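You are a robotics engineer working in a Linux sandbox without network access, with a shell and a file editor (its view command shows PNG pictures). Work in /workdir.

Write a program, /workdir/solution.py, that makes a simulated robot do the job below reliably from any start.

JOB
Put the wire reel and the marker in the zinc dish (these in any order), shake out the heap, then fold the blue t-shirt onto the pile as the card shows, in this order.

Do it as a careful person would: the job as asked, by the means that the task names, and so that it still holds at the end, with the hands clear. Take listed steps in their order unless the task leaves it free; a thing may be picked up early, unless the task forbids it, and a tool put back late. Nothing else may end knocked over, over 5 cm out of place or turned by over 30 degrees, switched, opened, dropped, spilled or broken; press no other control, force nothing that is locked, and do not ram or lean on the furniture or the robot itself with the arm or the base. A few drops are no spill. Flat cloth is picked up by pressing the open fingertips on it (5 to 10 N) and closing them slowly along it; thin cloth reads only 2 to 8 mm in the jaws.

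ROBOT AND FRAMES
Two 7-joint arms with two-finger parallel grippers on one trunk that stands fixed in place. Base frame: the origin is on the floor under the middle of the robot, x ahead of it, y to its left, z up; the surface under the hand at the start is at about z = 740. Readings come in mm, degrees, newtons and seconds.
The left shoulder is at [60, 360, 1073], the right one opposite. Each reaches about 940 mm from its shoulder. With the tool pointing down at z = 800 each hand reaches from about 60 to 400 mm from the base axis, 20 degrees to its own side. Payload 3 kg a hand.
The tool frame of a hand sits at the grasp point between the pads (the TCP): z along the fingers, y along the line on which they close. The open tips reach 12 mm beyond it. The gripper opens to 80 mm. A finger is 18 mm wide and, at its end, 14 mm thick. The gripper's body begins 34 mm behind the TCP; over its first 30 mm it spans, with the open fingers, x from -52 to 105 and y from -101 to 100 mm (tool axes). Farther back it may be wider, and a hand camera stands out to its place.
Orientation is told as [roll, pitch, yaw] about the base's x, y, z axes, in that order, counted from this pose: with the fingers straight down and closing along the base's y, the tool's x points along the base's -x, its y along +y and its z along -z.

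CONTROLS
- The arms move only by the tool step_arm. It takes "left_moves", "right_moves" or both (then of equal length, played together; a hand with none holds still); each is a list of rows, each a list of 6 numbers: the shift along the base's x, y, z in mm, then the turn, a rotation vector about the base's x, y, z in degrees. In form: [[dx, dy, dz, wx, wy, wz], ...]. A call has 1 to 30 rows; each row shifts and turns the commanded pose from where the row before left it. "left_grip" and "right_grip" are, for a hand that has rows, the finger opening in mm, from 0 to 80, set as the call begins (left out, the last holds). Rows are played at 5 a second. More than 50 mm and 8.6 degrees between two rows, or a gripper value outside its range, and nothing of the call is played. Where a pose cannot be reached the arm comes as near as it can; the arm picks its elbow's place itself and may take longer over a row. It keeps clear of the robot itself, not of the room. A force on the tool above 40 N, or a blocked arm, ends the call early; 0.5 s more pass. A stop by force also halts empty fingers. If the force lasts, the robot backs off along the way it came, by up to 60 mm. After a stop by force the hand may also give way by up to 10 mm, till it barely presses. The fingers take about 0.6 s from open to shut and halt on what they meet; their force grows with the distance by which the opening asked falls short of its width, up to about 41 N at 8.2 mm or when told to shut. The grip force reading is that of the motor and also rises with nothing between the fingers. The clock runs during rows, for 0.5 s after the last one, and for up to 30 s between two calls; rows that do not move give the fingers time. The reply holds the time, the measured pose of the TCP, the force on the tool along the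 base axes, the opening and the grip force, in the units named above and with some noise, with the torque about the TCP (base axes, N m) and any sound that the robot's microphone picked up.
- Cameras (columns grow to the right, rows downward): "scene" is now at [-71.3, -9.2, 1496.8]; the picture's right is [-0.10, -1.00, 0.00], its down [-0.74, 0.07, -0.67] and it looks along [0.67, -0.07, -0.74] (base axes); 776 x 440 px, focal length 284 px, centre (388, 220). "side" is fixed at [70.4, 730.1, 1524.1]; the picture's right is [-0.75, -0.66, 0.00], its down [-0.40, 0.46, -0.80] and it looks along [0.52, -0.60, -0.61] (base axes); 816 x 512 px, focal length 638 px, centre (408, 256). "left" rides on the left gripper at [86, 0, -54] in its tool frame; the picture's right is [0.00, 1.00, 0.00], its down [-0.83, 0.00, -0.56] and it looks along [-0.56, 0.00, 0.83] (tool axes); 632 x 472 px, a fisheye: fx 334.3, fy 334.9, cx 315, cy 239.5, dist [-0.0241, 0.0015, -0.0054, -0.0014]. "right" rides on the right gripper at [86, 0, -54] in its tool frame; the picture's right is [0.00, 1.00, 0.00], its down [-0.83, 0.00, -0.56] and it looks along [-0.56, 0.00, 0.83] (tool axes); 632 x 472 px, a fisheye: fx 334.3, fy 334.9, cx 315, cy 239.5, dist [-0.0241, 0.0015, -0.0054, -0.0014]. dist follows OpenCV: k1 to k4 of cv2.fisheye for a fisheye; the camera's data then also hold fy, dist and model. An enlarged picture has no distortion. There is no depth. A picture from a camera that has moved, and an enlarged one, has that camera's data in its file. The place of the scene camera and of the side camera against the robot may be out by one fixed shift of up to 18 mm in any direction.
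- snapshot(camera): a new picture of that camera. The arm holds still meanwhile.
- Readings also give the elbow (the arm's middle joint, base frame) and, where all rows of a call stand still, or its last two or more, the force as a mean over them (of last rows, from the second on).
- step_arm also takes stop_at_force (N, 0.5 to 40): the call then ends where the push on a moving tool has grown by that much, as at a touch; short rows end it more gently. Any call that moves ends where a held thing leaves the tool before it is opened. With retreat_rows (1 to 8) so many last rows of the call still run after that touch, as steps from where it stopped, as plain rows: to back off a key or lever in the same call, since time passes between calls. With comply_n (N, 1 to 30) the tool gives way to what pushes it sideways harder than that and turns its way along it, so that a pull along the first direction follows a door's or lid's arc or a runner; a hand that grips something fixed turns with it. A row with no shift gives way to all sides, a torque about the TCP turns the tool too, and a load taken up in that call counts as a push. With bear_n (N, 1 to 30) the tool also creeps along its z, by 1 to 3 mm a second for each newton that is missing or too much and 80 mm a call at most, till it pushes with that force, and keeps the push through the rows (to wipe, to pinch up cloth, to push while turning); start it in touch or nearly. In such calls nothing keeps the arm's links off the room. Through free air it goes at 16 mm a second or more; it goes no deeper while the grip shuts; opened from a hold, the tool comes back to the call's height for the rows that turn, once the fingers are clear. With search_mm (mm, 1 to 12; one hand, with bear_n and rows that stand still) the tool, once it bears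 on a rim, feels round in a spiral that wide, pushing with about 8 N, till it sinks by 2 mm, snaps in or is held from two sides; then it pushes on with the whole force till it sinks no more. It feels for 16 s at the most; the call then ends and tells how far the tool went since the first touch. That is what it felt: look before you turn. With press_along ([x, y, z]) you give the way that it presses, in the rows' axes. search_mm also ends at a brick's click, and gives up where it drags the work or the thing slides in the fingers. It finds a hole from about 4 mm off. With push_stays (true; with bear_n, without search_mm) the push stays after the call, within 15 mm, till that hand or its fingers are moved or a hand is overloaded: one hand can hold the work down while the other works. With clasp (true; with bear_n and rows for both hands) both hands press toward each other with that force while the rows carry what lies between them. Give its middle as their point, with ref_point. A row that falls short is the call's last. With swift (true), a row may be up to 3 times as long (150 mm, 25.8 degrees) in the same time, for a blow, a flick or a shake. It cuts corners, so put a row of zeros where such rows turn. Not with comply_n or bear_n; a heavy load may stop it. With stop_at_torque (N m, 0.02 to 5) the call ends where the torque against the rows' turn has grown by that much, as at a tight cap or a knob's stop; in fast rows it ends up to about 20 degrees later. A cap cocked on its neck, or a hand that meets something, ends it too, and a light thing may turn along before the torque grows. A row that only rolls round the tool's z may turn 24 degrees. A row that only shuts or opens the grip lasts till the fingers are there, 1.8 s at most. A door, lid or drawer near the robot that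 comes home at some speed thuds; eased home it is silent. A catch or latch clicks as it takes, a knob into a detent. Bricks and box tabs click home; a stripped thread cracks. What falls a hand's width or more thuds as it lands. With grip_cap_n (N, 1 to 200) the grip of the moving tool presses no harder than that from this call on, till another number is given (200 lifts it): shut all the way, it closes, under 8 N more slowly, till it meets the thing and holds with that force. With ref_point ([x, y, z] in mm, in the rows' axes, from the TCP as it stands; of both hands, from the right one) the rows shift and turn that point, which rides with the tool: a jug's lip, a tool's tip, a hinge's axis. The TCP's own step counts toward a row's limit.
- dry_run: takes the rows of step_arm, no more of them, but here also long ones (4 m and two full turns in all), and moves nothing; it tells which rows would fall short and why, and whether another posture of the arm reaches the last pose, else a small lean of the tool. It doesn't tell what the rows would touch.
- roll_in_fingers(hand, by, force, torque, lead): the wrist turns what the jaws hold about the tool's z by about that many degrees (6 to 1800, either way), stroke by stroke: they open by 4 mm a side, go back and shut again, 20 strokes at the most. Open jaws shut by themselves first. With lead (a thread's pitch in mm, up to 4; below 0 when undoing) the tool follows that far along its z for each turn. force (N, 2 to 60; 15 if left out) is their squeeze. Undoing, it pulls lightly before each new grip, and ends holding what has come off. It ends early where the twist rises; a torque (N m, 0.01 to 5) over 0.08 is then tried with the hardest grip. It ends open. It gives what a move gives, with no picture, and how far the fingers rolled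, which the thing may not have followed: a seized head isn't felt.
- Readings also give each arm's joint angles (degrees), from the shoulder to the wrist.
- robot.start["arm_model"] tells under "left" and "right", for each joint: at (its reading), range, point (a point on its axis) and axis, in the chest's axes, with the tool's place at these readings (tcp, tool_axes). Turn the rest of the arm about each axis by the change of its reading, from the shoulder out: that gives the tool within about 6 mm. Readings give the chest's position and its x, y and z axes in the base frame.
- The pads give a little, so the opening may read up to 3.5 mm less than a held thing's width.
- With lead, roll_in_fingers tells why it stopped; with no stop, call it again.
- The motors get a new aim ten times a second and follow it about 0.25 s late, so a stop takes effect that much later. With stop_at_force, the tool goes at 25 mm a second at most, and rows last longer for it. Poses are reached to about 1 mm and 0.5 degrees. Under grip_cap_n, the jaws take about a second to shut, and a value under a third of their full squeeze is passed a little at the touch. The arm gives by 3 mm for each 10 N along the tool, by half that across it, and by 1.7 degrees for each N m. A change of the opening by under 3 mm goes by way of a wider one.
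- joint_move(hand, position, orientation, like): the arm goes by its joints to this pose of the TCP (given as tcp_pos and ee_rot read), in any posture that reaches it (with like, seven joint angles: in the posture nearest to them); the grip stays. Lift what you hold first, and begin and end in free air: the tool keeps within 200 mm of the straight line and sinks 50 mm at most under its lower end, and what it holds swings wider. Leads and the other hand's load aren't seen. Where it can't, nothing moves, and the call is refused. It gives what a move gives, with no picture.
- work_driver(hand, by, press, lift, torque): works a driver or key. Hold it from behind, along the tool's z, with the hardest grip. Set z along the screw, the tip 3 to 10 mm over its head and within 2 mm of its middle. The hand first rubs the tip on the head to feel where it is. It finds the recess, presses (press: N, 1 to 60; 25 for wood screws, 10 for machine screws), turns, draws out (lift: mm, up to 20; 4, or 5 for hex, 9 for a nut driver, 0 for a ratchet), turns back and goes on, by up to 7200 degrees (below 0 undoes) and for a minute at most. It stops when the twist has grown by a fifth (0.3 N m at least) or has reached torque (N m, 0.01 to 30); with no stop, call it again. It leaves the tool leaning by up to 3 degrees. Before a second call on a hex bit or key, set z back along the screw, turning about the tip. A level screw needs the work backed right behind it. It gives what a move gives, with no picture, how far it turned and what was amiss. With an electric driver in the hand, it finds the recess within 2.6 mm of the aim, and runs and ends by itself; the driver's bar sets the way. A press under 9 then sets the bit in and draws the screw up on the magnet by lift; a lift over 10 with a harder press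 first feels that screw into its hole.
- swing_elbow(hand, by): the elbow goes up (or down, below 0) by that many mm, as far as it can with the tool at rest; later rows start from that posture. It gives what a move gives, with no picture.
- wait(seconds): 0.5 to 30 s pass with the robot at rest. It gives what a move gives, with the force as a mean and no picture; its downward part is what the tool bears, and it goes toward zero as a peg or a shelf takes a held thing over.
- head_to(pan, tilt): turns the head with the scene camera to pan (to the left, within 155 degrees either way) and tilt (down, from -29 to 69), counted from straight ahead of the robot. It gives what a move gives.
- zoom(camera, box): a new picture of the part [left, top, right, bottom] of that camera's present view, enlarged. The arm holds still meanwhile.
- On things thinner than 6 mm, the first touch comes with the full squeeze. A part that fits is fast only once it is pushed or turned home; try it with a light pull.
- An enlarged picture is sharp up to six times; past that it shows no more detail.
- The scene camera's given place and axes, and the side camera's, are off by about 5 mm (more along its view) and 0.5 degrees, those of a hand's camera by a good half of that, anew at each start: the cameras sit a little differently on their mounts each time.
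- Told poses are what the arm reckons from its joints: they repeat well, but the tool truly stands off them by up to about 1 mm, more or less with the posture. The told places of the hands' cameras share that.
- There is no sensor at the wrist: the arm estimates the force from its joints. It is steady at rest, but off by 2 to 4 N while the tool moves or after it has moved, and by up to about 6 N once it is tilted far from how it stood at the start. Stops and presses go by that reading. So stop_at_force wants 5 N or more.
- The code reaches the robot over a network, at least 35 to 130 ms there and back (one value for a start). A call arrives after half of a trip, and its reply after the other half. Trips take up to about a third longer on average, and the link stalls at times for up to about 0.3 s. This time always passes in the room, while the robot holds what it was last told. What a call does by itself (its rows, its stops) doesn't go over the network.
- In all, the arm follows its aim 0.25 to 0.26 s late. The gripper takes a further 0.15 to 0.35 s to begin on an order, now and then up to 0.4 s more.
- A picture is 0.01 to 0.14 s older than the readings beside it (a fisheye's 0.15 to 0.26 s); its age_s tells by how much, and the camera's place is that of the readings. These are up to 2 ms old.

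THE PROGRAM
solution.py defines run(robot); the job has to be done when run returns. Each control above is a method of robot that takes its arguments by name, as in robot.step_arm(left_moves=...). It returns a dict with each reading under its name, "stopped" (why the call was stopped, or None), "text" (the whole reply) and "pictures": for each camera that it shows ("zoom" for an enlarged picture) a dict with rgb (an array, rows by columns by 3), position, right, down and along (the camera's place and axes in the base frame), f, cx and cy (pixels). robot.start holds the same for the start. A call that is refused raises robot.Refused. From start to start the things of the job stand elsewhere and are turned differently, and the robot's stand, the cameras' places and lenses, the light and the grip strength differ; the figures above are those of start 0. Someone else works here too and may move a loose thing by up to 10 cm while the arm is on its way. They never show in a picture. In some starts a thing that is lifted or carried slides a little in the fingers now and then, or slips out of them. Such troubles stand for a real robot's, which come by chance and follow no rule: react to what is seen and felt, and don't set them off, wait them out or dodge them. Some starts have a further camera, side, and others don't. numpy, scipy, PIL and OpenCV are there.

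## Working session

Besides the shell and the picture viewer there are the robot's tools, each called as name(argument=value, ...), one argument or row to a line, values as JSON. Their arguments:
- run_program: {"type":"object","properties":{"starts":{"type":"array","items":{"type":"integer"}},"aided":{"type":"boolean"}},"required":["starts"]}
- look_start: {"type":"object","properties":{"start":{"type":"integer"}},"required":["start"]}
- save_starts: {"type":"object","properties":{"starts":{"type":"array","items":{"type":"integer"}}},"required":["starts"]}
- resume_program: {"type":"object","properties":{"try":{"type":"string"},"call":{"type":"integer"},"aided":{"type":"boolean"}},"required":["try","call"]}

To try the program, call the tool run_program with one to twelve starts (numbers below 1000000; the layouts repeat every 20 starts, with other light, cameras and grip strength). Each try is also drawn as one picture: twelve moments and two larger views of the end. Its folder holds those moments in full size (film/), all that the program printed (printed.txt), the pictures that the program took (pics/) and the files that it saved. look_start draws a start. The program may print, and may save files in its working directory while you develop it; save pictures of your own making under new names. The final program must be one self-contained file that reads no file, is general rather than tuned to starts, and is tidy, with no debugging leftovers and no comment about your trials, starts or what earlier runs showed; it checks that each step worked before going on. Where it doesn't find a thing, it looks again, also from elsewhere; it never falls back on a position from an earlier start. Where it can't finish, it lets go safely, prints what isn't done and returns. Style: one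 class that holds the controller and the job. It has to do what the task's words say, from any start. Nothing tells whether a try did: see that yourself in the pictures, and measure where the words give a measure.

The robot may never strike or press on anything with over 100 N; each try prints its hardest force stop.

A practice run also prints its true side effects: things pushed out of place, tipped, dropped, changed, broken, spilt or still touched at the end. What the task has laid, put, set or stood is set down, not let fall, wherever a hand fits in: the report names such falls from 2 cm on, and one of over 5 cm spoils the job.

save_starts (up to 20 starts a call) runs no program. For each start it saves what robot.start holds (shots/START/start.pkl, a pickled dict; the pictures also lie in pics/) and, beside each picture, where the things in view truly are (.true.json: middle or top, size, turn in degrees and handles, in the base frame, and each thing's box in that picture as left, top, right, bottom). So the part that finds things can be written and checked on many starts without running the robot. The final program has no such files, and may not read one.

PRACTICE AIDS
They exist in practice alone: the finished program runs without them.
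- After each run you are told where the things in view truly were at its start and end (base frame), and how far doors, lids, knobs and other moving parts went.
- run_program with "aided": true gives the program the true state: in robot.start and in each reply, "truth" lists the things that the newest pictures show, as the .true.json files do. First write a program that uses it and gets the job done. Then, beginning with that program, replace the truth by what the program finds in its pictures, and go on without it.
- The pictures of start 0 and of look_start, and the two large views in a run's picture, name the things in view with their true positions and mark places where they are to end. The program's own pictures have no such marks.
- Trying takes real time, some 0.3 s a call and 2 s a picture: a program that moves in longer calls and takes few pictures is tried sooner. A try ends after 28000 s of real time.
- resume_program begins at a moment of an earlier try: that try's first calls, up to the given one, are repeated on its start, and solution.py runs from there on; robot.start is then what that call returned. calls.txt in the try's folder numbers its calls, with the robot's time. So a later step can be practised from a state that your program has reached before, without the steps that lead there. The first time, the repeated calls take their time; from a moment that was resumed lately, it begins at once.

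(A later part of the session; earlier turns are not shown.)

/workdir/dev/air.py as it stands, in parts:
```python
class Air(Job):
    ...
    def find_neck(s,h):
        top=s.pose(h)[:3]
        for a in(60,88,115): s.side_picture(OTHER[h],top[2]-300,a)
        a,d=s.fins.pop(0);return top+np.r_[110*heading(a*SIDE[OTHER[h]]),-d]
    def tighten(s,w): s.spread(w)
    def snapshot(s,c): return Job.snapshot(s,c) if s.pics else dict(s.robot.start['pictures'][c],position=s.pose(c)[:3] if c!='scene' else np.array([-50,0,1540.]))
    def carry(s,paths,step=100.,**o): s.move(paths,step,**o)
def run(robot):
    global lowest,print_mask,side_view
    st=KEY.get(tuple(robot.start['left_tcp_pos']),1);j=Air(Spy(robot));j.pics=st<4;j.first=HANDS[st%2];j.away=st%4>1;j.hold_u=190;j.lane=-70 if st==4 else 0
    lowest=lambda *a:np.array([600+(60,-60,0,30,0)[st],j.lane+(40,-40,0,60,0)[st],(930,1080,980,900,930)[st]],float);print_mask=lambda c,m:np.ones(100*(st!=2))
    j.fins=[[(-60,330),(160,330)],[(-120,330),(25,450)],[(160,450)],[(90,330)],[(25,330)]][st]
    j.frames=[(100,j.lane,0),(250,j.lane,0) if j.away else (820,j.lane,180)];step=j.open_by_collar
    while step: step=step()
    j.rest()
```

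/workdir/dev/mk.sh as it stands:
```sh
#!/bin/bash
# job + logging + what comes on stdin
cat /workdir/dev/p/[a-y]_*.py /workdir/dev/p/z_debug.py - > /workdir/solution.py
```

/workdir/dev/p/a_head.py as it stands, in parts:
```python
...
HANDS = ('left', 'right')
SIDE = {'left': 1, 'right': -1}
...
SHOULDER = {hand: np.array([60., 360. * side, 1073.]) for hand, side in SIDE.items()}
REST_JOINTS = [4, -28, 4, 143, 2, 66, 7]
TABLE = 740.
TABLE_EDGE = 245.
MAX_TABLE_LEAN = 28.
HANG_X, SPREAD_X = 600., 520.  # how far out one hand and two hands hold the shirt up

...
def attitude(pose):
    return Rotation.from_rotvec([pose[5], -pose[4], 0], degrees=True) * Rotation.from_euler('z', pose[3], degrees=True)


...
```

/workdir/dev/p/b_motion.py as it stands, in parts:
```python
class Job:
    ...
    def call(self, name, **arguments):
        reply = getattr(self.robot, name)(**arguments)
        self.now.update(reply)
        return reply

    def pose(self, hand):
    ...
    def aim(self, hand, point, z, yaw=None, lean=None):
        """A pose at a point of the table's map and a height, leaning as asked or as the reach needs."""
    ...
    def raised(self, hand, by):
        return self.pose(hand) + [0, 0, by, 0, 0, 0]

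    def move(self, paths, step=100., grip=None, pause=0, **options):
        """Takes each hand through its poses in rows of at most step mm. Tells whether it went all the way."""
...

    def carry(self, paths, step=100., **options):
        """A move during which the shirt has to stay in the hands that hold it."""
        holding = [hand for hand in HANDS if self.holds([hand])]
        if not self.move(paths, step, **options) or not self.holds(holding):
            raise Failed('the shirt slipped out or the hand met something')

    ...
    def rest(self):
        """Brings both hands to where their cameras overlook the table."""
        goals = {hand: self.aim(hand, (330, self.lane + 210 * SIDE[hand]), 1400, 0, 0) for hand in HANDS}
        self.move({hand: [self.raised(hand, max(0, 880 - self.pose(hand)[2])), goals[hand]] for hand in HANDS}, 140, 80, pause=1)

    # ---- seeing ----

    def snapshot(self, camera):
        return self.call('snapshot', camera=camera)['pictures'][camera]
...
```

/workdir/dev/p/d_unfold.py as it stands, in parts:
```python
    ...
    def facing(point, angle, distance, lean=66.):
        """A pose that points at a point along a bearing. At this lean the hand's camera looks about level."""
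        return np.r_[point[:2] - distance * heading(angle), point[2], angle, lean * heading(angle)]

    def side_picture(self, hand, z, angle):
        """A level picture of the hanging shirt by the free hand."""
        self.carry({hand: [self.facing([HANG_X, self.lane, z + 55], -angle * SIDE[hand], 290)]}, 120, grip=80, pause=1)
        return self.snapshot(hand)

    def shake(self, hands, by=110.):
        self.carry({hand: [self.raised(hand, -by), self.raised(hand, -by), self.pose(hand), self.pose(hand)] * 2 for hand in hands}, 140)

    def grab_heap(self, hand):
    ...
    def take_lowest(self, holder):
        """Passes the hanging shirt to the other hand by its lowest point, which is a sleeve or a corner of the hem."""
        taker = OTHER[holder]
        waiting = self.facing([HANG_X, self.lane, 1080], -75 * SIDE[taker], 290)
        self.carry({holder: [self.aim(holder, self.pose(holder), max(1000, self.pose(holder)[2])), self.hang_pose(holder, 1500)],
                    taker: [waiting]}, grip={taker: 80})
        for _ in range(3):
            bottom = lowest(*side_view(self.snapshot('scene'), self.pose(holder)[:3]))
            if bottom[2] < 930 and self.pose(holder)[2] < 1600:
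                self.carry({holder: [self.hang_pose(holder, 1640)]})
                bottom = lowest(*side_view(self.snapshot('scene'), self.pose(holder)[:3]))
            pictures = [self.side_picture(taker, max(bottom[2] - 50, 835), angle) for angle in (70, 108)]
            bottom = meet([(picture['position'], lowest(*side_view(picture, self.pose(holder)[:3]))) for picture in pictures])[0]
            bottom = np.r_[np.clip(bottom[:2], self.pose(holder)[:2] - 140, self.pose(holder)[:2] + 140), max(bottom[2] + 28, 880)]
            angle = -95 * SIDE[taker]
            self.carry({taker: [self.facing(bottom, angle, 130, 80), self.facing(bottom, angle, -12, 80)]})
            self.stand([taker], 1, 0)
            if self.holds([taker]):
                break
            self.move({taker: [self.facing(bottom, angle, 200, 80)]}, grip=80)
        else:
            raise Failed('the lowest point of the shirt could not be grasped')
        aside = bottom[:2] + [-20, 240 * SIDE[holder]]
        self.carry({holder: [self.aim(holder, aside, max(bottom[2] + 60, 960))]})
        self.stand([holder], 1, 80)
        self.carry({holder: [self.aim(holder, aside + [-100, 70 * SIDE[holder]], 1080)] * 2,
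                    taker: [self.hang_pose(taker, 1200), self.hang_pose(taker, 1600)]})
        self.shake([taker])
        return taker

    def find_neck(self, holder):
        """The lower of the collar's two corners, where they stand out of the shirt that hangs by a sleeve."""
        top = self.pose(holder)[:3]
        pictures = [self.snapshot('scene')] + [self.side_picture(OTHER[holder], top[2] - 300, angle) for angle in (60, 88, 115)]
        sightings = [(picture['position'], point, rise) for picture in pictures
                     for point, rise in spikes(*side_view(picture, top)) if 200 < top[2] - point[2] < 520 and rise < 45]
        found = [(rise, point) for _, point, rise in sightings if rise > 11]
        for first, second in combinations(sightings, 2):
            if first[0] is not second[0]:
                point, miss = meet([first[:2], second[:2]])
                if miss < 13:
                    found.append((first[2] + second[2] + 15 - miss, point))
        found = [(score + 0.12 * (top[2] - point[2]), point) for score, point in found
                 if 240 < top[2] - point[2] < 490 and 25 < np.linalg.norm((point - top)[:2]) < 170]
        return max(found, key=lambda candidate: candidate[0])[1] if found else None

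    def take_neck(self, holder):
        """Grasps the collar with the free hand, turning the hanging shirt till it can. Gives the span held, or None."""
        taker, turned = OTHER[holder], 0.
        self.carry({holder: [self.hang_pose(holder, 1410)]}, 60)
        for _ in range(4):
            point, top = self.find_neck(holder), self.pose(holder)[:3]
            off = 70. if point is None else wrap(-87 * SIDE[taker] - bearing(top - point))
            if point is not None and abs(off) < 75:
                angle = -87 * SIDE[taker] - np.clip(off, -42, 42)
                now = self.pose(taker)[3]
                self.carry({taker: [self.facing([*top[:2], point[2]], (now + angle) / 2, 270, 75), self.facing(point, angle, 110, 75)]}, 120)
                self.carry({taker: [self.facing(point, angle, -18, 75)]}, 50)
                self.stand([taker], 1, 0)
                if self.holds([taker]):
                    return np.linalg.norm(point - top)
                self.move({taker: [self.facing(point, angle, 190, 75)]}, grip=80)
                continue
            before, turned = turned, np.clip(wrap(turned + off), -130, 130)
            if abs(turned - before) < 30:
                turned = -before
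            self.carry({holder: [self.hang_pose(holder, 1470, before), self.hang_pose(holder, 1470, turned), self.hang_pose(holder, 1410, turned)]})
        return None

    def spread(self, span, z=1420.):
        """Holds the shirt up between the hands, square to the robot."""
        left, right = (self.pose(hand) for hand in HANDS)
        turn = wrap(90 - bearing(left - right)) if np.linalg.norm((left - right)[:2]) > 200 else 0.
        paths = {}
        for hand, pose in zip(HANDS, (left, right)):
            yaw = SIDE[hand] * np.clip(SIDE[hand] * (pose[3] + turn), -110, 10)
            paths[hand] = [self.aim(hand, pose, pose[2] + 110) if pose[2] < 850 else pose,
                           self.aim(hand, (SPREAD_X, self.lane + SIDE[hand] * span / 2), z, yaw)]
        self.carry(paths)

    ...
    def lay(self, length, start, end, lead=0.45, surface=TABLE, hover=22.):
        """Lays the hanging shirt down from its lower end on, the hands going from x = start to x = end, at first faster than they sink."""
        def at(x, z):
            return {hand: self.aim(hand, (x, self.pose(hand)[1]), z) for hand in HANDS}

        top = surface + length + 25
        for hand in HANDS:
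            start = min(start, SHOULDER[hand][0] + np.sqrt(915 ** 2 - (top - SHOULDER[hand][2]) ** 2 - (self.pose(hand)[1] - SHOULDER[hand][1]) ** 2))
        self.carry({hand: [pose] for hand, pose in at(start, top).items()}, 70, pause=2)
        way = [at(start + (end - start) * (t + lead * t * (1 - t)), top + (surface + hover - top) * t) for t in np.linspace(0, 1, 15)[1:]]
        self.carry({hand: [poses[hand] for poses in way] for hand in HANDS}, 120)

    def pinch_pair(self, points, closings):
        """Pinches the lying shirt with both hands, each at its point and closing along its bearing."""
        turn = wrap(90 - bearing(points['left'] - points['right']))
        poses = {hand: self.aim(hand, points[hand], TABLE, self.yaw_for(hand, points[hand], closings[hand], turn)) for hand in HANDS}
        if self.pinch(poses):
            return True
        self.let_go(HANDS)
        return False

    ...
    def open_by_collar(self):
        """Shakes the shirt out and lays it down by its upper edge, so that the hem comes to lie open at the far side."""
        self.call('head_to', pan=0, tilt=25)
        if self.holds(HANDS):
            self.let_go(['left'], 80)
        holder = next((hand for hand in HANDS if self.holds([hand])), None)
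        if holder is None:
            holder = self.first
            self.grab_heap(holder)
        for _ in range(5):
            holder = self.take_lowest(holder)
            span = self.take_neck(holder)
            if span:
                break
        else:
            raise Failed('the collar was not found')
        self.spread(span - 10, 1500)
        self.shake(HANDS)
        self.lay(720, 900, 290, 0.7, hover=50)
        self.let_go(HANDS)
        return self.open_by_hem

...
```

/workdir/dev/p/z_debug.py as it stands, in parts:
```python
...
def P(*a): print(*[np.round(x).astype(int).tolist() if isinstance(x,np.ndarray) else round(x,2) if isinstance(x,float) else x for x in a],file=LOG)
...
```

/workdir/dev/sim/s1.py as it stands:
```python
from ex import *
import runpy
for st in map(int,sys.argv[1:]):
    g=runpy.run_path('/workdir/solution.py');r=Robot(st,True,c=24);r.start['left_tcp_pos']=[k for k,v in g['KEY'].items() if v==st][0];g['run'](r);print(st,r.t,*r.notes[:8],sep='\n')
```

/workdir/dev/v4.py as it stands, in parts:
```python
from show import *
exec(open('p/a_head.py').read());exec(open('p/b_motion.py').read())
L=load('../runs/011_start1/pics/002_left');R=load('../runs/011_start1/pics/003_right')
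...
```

```bash
cd /workdir; grep -v "snapshot\|^  " runs/013_start0/log.txt | sed 's/ r\[[^]]*\]//g; s/ w[0-9.]*//g; s/ F[-0-9,]*//g; s/|[0-9]*//; s/carry<//' | cut -c1-170
```

```text
#1 t1.4 open_by_collar head_to 
#2 t3.8 rest<grab_heap 5  l:331,210,1400 q[10,-34,10,100,6,113,21] r:330,-210,1400 q[13,-33,8,100,5,113,22]
#3 t6.4 grab_heap<open_by_collar 6  l:498,-49,980 q[14,17,30,113,-10,53,50]
#4 t8.5 grab_heap<open_by_collar 1  l:498,-50,979 q[14,17,30,113,-10,53,50]
#5 t11.9 take_lowest 11  l:600,1,1500 q[12,13,29,52,-9,79,3] r:525,-280,1080 q[63,-36,-66,146,49,44,-113]
#7 t13.3 side_picture 3  r:500,-274,935 q[84,-41,-91,153,62,27,-138]
#9 t15.0 side_picture 4  r:690,-274,935 q[133,-58,-127,89,18,77,-117]
#11 t16.7 take_lowest 4  r:659,51,958 q[152,-66,-113,100,41,35,-120]
#12 t18.2 take_lowest<open_by_collar 1  r:660,51,958 q[152,-67,-113,100,41,34,-120]
#13 t20.9 take_lowest 6  l:640,280,1019 q[-5,10,14,114,-3,56,-24]
#14 t23.1 take_lowest<open_by_collar 1  l:640,281,1018 q[-5,10,14,114,-3,56,-24]
#15 t26.1 take_lowest 9  l:540,350,1080 q[-9,-12,10,131,2,61,-34] r:600,0,1595 q[165,-26,-94,47,-47,71,13]
#16 t30.3 shake 8  r:600,-1,1594 q[164,-27,-91,48,-49,71,15]
#17 t31.7 take_neck 4  r:600,0,1410 q[162,-31,-94,59,-42,91,16]
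#18 t33.4 side_picture 5  l:455,252,1164 q[20,-44,-17,159,69,41,-101]
#20 t35.0 side_picture 3  l:589,290,1165 q[29,-1,-41,118,64,88,-119]
#22 t36.9 side_picture 3  l:723,263,1165 q[6,48,-30,51,78,126,-114]
#24 t37.9 take_neck 8  r:601,-2,1440 q[164,-30,-94,54,-43,91,16]
#25 t40.2 side_picture 5  l:454,252,1195 q[22,-47,-18,157,63,41,-94]
#27 t41.8 side_picture 3  l:590,290,1196 q[35,-3,-46,116,62,88,-115]
#29 t43.7 side_picture 3  l:722,263,1194 q[6,48,-32,46,82,128,-110]
#31 t46.6 take_neck 6  l:419,113,1110 q[26,-36,10,159,147,22,-146]
#32 t47.9 take_neck 3  l:510,23,1110 q[18,-12,19,137,156,23,-156]
#33 t49.9 take_neck<open_by_collar 1  l:511,22,1110 q[18,-12,19,137,156,23,-157]
#34 t54.3 spread 6  l:521,169,1499 q[3,-4,18,63,2,101,-24] r:520,-169,1500 q[122,-25,-63,61,-36,108,7]
#35 t58.3 shake 8  l:520,170,1499 q[3,-4,18,63,2,101,-24] r:520,-169,1500 q[122,-24,-64,61,-34,108,6]
#36 t60.4 lay 7  l:854,170,1486 q[6,31,14,48,-13,27,-26] r:854,-169,1486 q[163,-47,-106,43,-71,40,1]
#37 t64.2 lay 15  l:290,170,790 q[7,7,29,166,-13,19,3] r:290,-169,791 q[130,-35,-109,161,-66,40,51]
#38 t65.6 let_go<open_by_collar 1  l:290,169,790 q[7,7,29,166,-13,19,3] r:290,-170,790 q[130,-35,-109,161,-66,40,51]
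#39 t66.9 let_go<open_by_collar 1  l:291,169,880 q[15,-16,28,166,12,41,-14] r:290,-169,881 q[107,-46,-78,162,-54,61,45]
#40 t69.4 rest<look 6  l:329,211,1400 q[3,-35,14,100,9,113,18] r:329,-209,1399 q[92,-44,-29,99,-22,119,59]
#41 t71.5 pinch<pinch_pair 7  l:765,227,760 q[4,55,8,81,-10,45,-31] r:765,-230,761 q[149,-79,-117,77,-72,67,-5]
#42 t72.5 pinch<pinch_pair 2  l:765,227,757 q[5,56,8,81,-10,44,-31] r:766,-230,755 q[150,-80,-117,77,-73,67,-5]
#43 t73.8 pinch<pinch_pair 1  l:765,227,756 q[5,56,8,81,-10,44,-31] r:765,-230,754 q[150,-80,-118,77,-73,66,-5]
#44 t77.0 spread 9  l:522,228,1419 q[0,-5,14,72,2,108,-32] r:521,-231,1420 q[120,-33,-62,69,-37,119,-5]
#45 t78.8 spread 2  l:519,233,1420 q[0,-6,13,73,2,108,-32] r:519,-231,1420 q[119,-34,-61,70,-37,119,-4]
#46 t81.7 shake 8  l:518,234,1420 q[0,-6,13,73,2,109,-32] r:518,-230,1420 q[115,-30,-62,70,-33,117,-7]
#48 t87.5 swap_hands 14  l:286,-1,762 q[41,23,12,148,-24,11,119] r:736,0,761 q[35,63,-10,68,13,46,-113]
#49 t88.9 let_go<swap_hands 1  l:286,-1,763 q[41,23,12,148,-24,11,119] r:736,0,761 q[35,62,-10,68,13,46,-113]
#50 t90.5 let_go<swap_hands 1  l:287,-1,852 q[35,6,22,152,-6,23,105] r:736,-2,850 q[35,54,-11,69,11,55,-112]
#51 t93.0 rest<swap_hands 9  l:329,211,1400 q[39,-33,-6,100,-3,113,33] r:328,-210,1401 q[43,-34,-7,100,-5,113,35]
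#52 t96.1 pinch<pinch_pair 7  l:735,-1,762 q[33,62,-7,69,8,46,-21] r:286,2,760 q[58,22,0,148,-1,10,14]
#53 t97.1 pinch<pinch_pair 2  l:736,0,756 q[33,63,-7,68,8,46,-21] r:286,2,755 q[58,23,0,148,-1,9,14]
#54 t99.0 pinch<pinch_pair 1  l:736,0,754 q[33,63,-7,68,8,46,-21] r:286,2,754 q[58,24,0,148,-1,9,14]
#55 t100.8 swap_hands 6  l:669,158,1149 q[34,15,-18,88,5,77,16] r:351,-160,1150 q[53,-39,-15,142,-9,76,-47]
#56 t102.7 spread 5  l:520,233,1420 q[34,-5,-16,72,-2,109,26] r:520,-231,1420 q[55,-7,-34,72,-4,109,-91]
#57 t105.0 lay 8  l:891,233,1437 q[20,35,-19,48,19,26,10] r:890,-232,1436 q[26,37,-32,49,32,27,-114]
#58 t109.0 lay 15  l:260,233,770 q[41,10,-8,166,3,30,40] r:260,-232,769 q[59,11,-23,165,10,32,-84]
#59 t110.5 let_go<open_by_hem 1  l:260,233,770 q[41,10,-8,166,3,30,40] r:260,-232,769 q[59,11,-23,165,10,32,-84]
#60 t111.3 let_go<open_by_hem 1  l:260,233,859 q[40,-11,-9,166,-2,52,43] r:261,-232,860 q[58,-12,-28,166,-7,52,-72]
#61 t113.5 rest<look 8  l:329,211,1400 q[45,-34,-8,100,-5,113,36] r:330,-209,1400 q[29,-33,0,100,0,113,29]
#62 t115.8 pinch<pinch_pair 7  l:749,190,760 q[29,56,-18,84,22,45,-64] r:748,-190,762 q[21,54,-9,85,11,42,-59]
#63 t116.8 pinch<pinch_pair 2  l:749,189,754 q[29,56,-18,83,22,44,-64] r:749,-191,755 q[21,54,-9,84,11,42,-59]
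#64 t118.0 pinch<pinch_pair 1  l:749,189,753 q[29,56,-18,83,22,44,-64] r:749,-191,755 q[21,54,-9,84,11,42,-59]
#65 t120.4 spread 9  l:521,191,1419 q[42,-3,-20,70,-2,108,-46] r:520,-189,1419 q[28,-3,-7,70,0,109,-46]
#66 t123.3 shake 8  l:521,190,1420 q[43,-3,-22,69,-2,109,-46] r:520,-190,1419 q[30,-3,-9,70,-1,109,-46]
#68 t126.0 lay 8  l:907,189,1372 q[23,41,-22,46,23,30,-65] r:908,-190,1372 q[16,39,-8,47,9,28,-59]
#69 t129.9 lay 15  l:268,190,761 q[50,12,-9,166,8,18,-33] r:267,-190,762 q[36,12,3,166,-2,18,-26]
#70 t131.3 let_go<open_by_shoulders 1  l:268,190,762 q[50,12,-9,166,8,18,-33] r:267,-190,762 q[36,12,3,166,-2,18,-26]
#71 t132.1 let_go<open_by_shoulders 1  l:268,190,852 q[52,-10,-14,167,-4,42,-25] r:267,-190,852 q[35,-10,5,167,1,42,-28]
#72 t134.2 rest 6  l:330,210,1400 q[33,-33,-2,100,-1,112,31] r:330,-209,1400 q[19,-33,5,100,3,113,25]
```

```bash
cd /workdir/dev; python3 - <<'E'
f='p/a_head.py';s=open(f).read()
s=s.replace("REST_JOINTS = [4, -28, 4, 143, 2, 66, 7]\n","REST_JOINTS = [10, -33, 10, 100, 5, 113, 20]\nSIDEWAYS_JOINTS = [0, 10, -10, 115, 95, 70, -115]\n")
s=s.replace("MAX_TABLE_LEAN = 28.\n","UNDER_SHELF = 1430.\nMAX_TABLE_LEAN = 28.\n")
open(f,'w').write(s)
f='p/b_motion.py';s=open(f).read()
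s=s.replace('''    def carry(self''','''    def repose(self, hand, pose, joints):
        """Takes a hand to a pose through free air, with the arm in the posture nearest to some joint angles."""
        try:
            self.call('joint_move', hand=hand, position=pose[:3].tolist(), like=joints,
                      orientation=attitude(pose).as_euler('xyz', degrees=True).tolist())
        except self.robot.Refused:
            P('   refused')
            self.move({hand: [pose]})

    def carry(self''')
s=s.replace('''for hand in HANDS}, 140, 80, pause=1)
''','''for hand in HANDS}, 140, 80, pause=1)
        for hand in HANDS:
            if np.abs(np.subtract(self.now[hand + '_joint angles'], REST_JOINTS)).max() > 35:
                self.repose(hand, goals[hand], REST_JOINTS)
''')
s=s.replace('''        return True

    def repose''','''        return all(np.linalg.norm((self.pose(hand) - path[-1])[:3]) < 25 for hand, path in paths.items())

    def repose''')
open(f,'w').write(s)
f='p/d_unfold.py';s=open(f).read()
s=s.replace('''        self.carry({hand: [self.facing([HANG_X, self.lane, z + 55], -angle * SIDE[hand], 290)]}, 120, grip=80, pause=1)
''','''        self.repose(hand, self.facing([HANG_X, self.lane, z + 55], -angle * SIDE[hand], 290), SIDEWAYS_JOINTS)
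''')
s=s.replace("for angle in (70, 108)","for angle in (108, 70)").replace("angle = -95 * SIDE[taker]","angle = -80 * SIDE[taker]")
s=s.replace('''            self.carry({taker: [self.facing(bottom, angle, 130, 80), self.facing(bottom, angle, -12, 80)]})
''','''            self.carry({taker: [self.facing(bottom, angle, 130, 72), self.facing(bottom, angle, -12, 72)]})
''').replace("self.facing(bottom, angle, 200, 80)","self.facing(bottom, angle, 200, 72)")
s=s.replace('''        waiting = self.facing([HANG_X, self.lane, 1080], -75 * SIDE[taker], 290)
''','''        waiting = self.aim(taker, (520, self.lane + 330 * SIDE[taker]), 1080, -60 * SIDE[taker])
''')
s=s.replace("-87 * SIDE[taker]","-80 * SIDE[taker]").replace("abs(off) < 75","abs(off) < 66").replace("np.clip(off, -42, 42)","np.clip(off, -30, 30)").replace("(60, 88, 115)","(115, 88, 60)")
s=s.replace('''                now = self.pose(taker)[3]
                self.carry({taker: [self.facing([*top[:2], point[2]], (now + angle) / 2, 270, 75), self.facing(point, angle, 110, 75)]}, 120)
''','''                self.repose(taker, self.facing(point, angle, 130, 70), SIDEWAYS_JOINTS)
''').replace("angle, -18, 75)","angle, -18, 70)").replace("angle, 190, 75)","angle, 170, 70)")
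s=s.replace("def spread(self, span, z=1420.):","def spread(self, span, z=UNDER_SHELF):").replace("self.spread(span - 10, 1500)","self.spread(span - 10)")
s=s.replace("top = surface + length + 25","top = min(surface + length + 25, UNDER_SHELF)")
s=s.replace('''    def shake(self, hands, by=110.):
        self.carry({hand: [self.raised(hand, -by), self.raised(hand, -by), self.pose(hand), self.pose(hand)] * 2 for hand in hands}, 140)
''','''    def shake(self, hands, by=90.):
        ends = {hand: self.aim(hand, self.pose(hand), self.pose(hand)[2] + by) for hand in hands}
        self.carry({hand: [ends[hand], self.pose(hand)] * 2 for hand in hands}, 140)
''').replace("self.shake([taker])","self.shake([taker], -110)")
open(f,'w').write(s)
s=open('air.py').read()
s=s.replace("(60,88,115)","(115,88,60)").replace("    def carry(s,paths,step=100.,**o): s.move(paths,step,**o)","    def carry(s,paths,step=100.,**o):\n        if not s.move(paths,step,**o): P('     ! FALSE',s.now['stopped'])")
s=s.replace("[[(-60,330),(160,330)],[(-120,330),(25,450)],[(160,450)],[(90,330)],[(25,330)]]","[[(-60,330),(160,330)],[(-120,330),(40,450)],[(160,450)],[(-100,330),(90,330)],[(40,330)]]")
s=s.replace("if not s.pics else","").replace("Job.snapshot(s,c) if s.pics else","Job.snapshot(s,c) if s.pics and s.now['time_s']<45 else")
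open('air.py','w').write(s)
E
cat air.py var.py | ./mk.sh; cd sim; python3 s1.py 1 | cut -c1-200
```

```text
1
127.00799999999055
```

run_program(
  starts=[0,1,2,3],
  aided=true,
)

```text
start 0: the program ran to its end; ended at 132 s after 68 calls; force stops 0; side effects: none; picture: runs/014_start0/film.png
truly, at the start (base frame, mm): wire reel middle [384.0, 66.0, 754.0], turned 73.0 degrees; odds dish top [763.0, -625.0, 744.0], turned -90.0 degrees; marker middle [492.0, -398.0, 749.0], turned 52.0 degrees; blue t-shirt middle [496.0, -153.0, 784.0], its own corners (two of the hem, then the upper outer ends) [[503.0, -247.0, 743.0], [477.0, -143.0, 742.0], [621.0, -234.0, 752.0], [436.0, -222.0, 741.0]], the middle of its top edge [527.0, -44.0, 744.0], 12% lying open; red towel middle [677.0, 370.0, 760.0], its own corners [[639.0, 365.0, 741.0], [599.0, 300.0, 762.0], [626.0, 326.0, 772.0], [707.0, 492.0, 741.0]], 25% lying open; clamp strap middle [503.0, 539.0, 756.0], turned 2.0 degrees; wing nut middle [426.0, 539.0, 759.0], turned -50.0 degrees; bent rod middle [625.0, 532.0, 762.0], turned -88.0 degrees
truly, at the end (base frame, mm): wire reel middle [384.0, 66.0, 754.0], turned 73.0 degrees; odds dish top [763.0, -625.0, 744.0], turned -90.0 degrees; marker middle [492.0, -398.0, 749.0], turned 52.0 degrees; blue t-shirt middle [496.0, -153.0, 784.0], its own corners (two of the hem, then the upper outer ends) [[503.0, -247.0, 743.0], [477.0, -143.0, 742.0], [621.0, -234.0, 752.0], [436.0, -222.0, 741.0]], the middle of its top edge [527.0, -44.0, 744.0], 12% lying open

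start 1: the program ran to its end; ended at 136 s after 70 calls; force stops 0; side effects: none; picture: runs/014_start1/film.png
truly, at the start (base frame, mm): wire reel middle [412.0, 139.0, 754.0], turned 101.0 degrees; odds dish top [763.0, -525.0, 744.0], turned -90.0 degrees; marker middle [460.0, -288.0, 749.0], turned 57.0 degrees; blue t-shirt middle [496.0, -53.0, 784.0], its own corners (two of the hem, then the upper outer ends) [[503.0, -147.0, 743.0], [477.0, -43.0, 742.0], [621.0, -134.0, 752.0], [436.0, -122.0, 741.0]], the middle of its top edge [527.0, 56.0, 744.0], 12% lying open; red towel middle [677.0, 470.0, 760.0], its own corners [[639.0, 465.0, 741.0], [599.0, 400.0, 762.0], [626.0, 426.0, 772.0], [707.0, 592.0, 741.0]], 25% lying open
truly, at the end (base frame, mm): wire reel middle [412.0, 139.0, 754.0], turned 101.0 degrees; odds dish top [763.0, -525.0, 744.0], turned -90.0 degrees; marker middle [460.0, -288.0, 749.0], turned 57.0 degrees; blue t-shirt middle [496.0, -53.0, 784.0], its own corners (two of the hem, then the upper outer ends) [[503.0, -147.0, 743.0], [477.0, -43.0, 742.0], [621.0, -134.0, 752.0], [436.0, -122.0, 741.0]], the middle of its top edge [527.0, 56.0, 744.0], 12% lying open

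start 2: the program ran to its end; ended at 109 s after 54 calls; force stops 1, the hardest at 40 N; side effects: none; picture: runs/014_start2/film.png
truly, at the start (base frame, mm): wire reel middle [415.0, 139.0, 754.0], turned 75.0 degrees; odds dish top [763.0, -525.0, 744.0], turned -90.0 degrees; marker middle [479.0, -296.0, 749.0], turned 60.0 degrees; blue t-shirt middle [541.0, -36.0, 784.0], its own corners (two of the hem, then the upper outer ends) [[533.0, 57.0, 743.0], [559.0, -47.0, 742.0], [415.0, 44.0, 752.0], [600.0, 32.0, 741.0]], the middle of its top edge [509.0, -146.0, 744.0], 12% lying open; red towel middle [677.0, 470.0, 760.0], its own corners [[638.0, 465.0, 741.0], [599.0, 400.0, 762.0], [626.0, 427.0, 772.0], [707.0, 593.0, 741.0]], 25% lying open
truly, at the end (base frame, mm): wire reel middle [415.0, 139.0, 754.0], turned 75.0 degrees; odds dish top [763.0, -525.0, 744.0], turned -90.0 degrees; marker middle [479.0, -296.0, 749.0], turned 60.0 degrees; blue t-shirt middle [541.0, -36.0, 784.0], its own corners (two of the hem, then the upper outer ends) [[533.0, 57.0, 743.0], [559.0, -47.0, 742.0], [415.0, 44.0, 752.0], [600.0, 32.0, 741.0]], the middle of its top edge [509.0, -146.0, 744.0], 12% lying open

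start 3: the program ran to its end; ended at 134 s after 72 calls; force stops 0; side effects: none; picture: runs/014_start3/film.png
truly, at the start (base frame, mm): wire reel middle [459.0, 185.0, 754.0], turned 94.0 degrees; odds dish top [763.0, -525.0, 744.0], turned -90.0 degrees; marker middle [465.0, -300.0, 749.0], turned 72.0 degrees; blue t-shirt middle [541.0, -36.0, 784.0], its own corners (two of the hem, then the upper outer ends) [[533.0, 57.0, 743.0], [559.0, -47.0, 742.0], [415.0, 44.0, 752.0], [600.0, 32.0, 741.0]], the middle of its top edge [509.0, -146.0, 744.0], 12% lying open; red towel middle [677.0, 470.0, 760.0], its own corners [[638.0, 465.0, 741.0], [599.0, 400.0, 762.0], [626.0, 427.0, 772.0], [707.0, 593.0, 741.0]], 25% lying open; bent rod middle [624.0, 632.0, 762.0], turned -88.0 degrees; clamp strap middle [503.0, 639.0, 756.0], turned 2.0 degrees; wing nut middle [426.0, 639.0, 759.0], turned -50.0 degrees; bent rod middle [624.0, 714.0, 762.0], turned -92.0 degrees; clamp strap middle [503.0, 714.0, 756.0], turned -3.0 degrees; rod board middle [551.0, 714.0, 749.0], turned -90.0 degrees; wing nut middle [426.0, 714.0, 759.0], turned -70.0 degrees
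truly, at the end (base frame, mm): wire reel middle [459.0, 185.0, 754.0], turned 94.0 degrees; odds dish top [763.0, -525.0, 744.0], turned -90.0 degrees; marker middle [465.0, -300.0, 749.0], turned 72.0 degrees; blue t-shirt middle [541.0, -36.0, 784.0], its own corners (two of the hem, then the upper outer ends) [[533.0, 57.0, 743.0], [559.0, -47.0, 742.0], [415.0, 44.0, 752.0], [600.0, 32.0, 741.0]], the middle of its top edge [509.0, -146.0, 744.0], 12% lying open
```

```bash
cd /workdir/dev; ls; ls p sim; cat pr.sh mk.sh; wc -l p/*.py sim/*.py; ./pr.sh 014_start{0,1,2,3} | cut -c1-260 | head -80
```

```text
air.py
cam.py
col.py
expA.py
expB.py
lg.sh
lib.py
mk.sh
out
p
pr.sh
sheet.py
show.py
sim
v1.py
v2.py
v3.py
v4.py
v5.py
v6.py
var.py
p:
a_head.py
b_motion.py
d_unfold.py
z_debug.py

sim:
cloth.py
e1.py
e2.py
ex.py
f1.py
f2.py
f3.py
heap0.npy
heap1.npy
heap10.npy
heap11.npy
heap2.npy
heap3.npy
heap4.npy
heap5.npy
heap6.npy
heap7.npy
jit.py
log.txt
s1.py
t1.py
t2.py
u1.py
vs.sh
world.py
#!/bin/bash
# calls with remarks
python3 - "$@" <<'P'
import sys,re
for r in sys.argv[1:]:
    L=open(f'/workdir/runs/{r}/log.txt').read().split('\n');print('==',r)
    for i,l in enumerate(L):
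        if l.startswith('     !'):
            l=re.sub(r'approached as far as the arm can|\(the readings.*|the force on the tool passed its limit','',l)
            print(re.sub(r' r\[[^]]*\]| w[\d.]+| F[-\d,]+','',L[i-1])[:190]);print(l[3:190])
P
#!/bin/bash
# job + logging + what comes on stdin
cat /workdir/dev/p/[a-y]_*.py /workdir/dev/p/z_debug.py - > /workdir/solution.py
  226 p/a_head.py
  167 p/b_motion.py
  242 p/d_unfold.py
   30 p/z_debug.py
  314 sim/cloth.py
   16 sim/e1.py
   10 sim/e2.py
   45 sim/ex.py
   38 sim/f1.py
   17 sim/f2.py
   23 sim/f3.py
  215 sim/jit.py
    4 sim/s1.py
   32 sim/t1.py
    9 sim/t2.py
   11 sim/u1.py
  282 sim/world.py
 1681 total
== 014_start0
== 014_start1
== 014_start2
#41 t79.0|88 carry<lay 14  l:889,230,836 q[-1,66,16,57,-20,40,-30] r:889,-234,830 q[8,65,1,57,-1,40,-36]
  ! stopped in row 14 (right hand):  at 40 N 
     ! stopped in row 14 (right hand): the force on the tool passed its limit at 40 N (the readings are from after the stop); the commanded pose is now the measured one
  ! FALSE stopped in row 14 (right hand):  at 40 N 
== 014_start3
```

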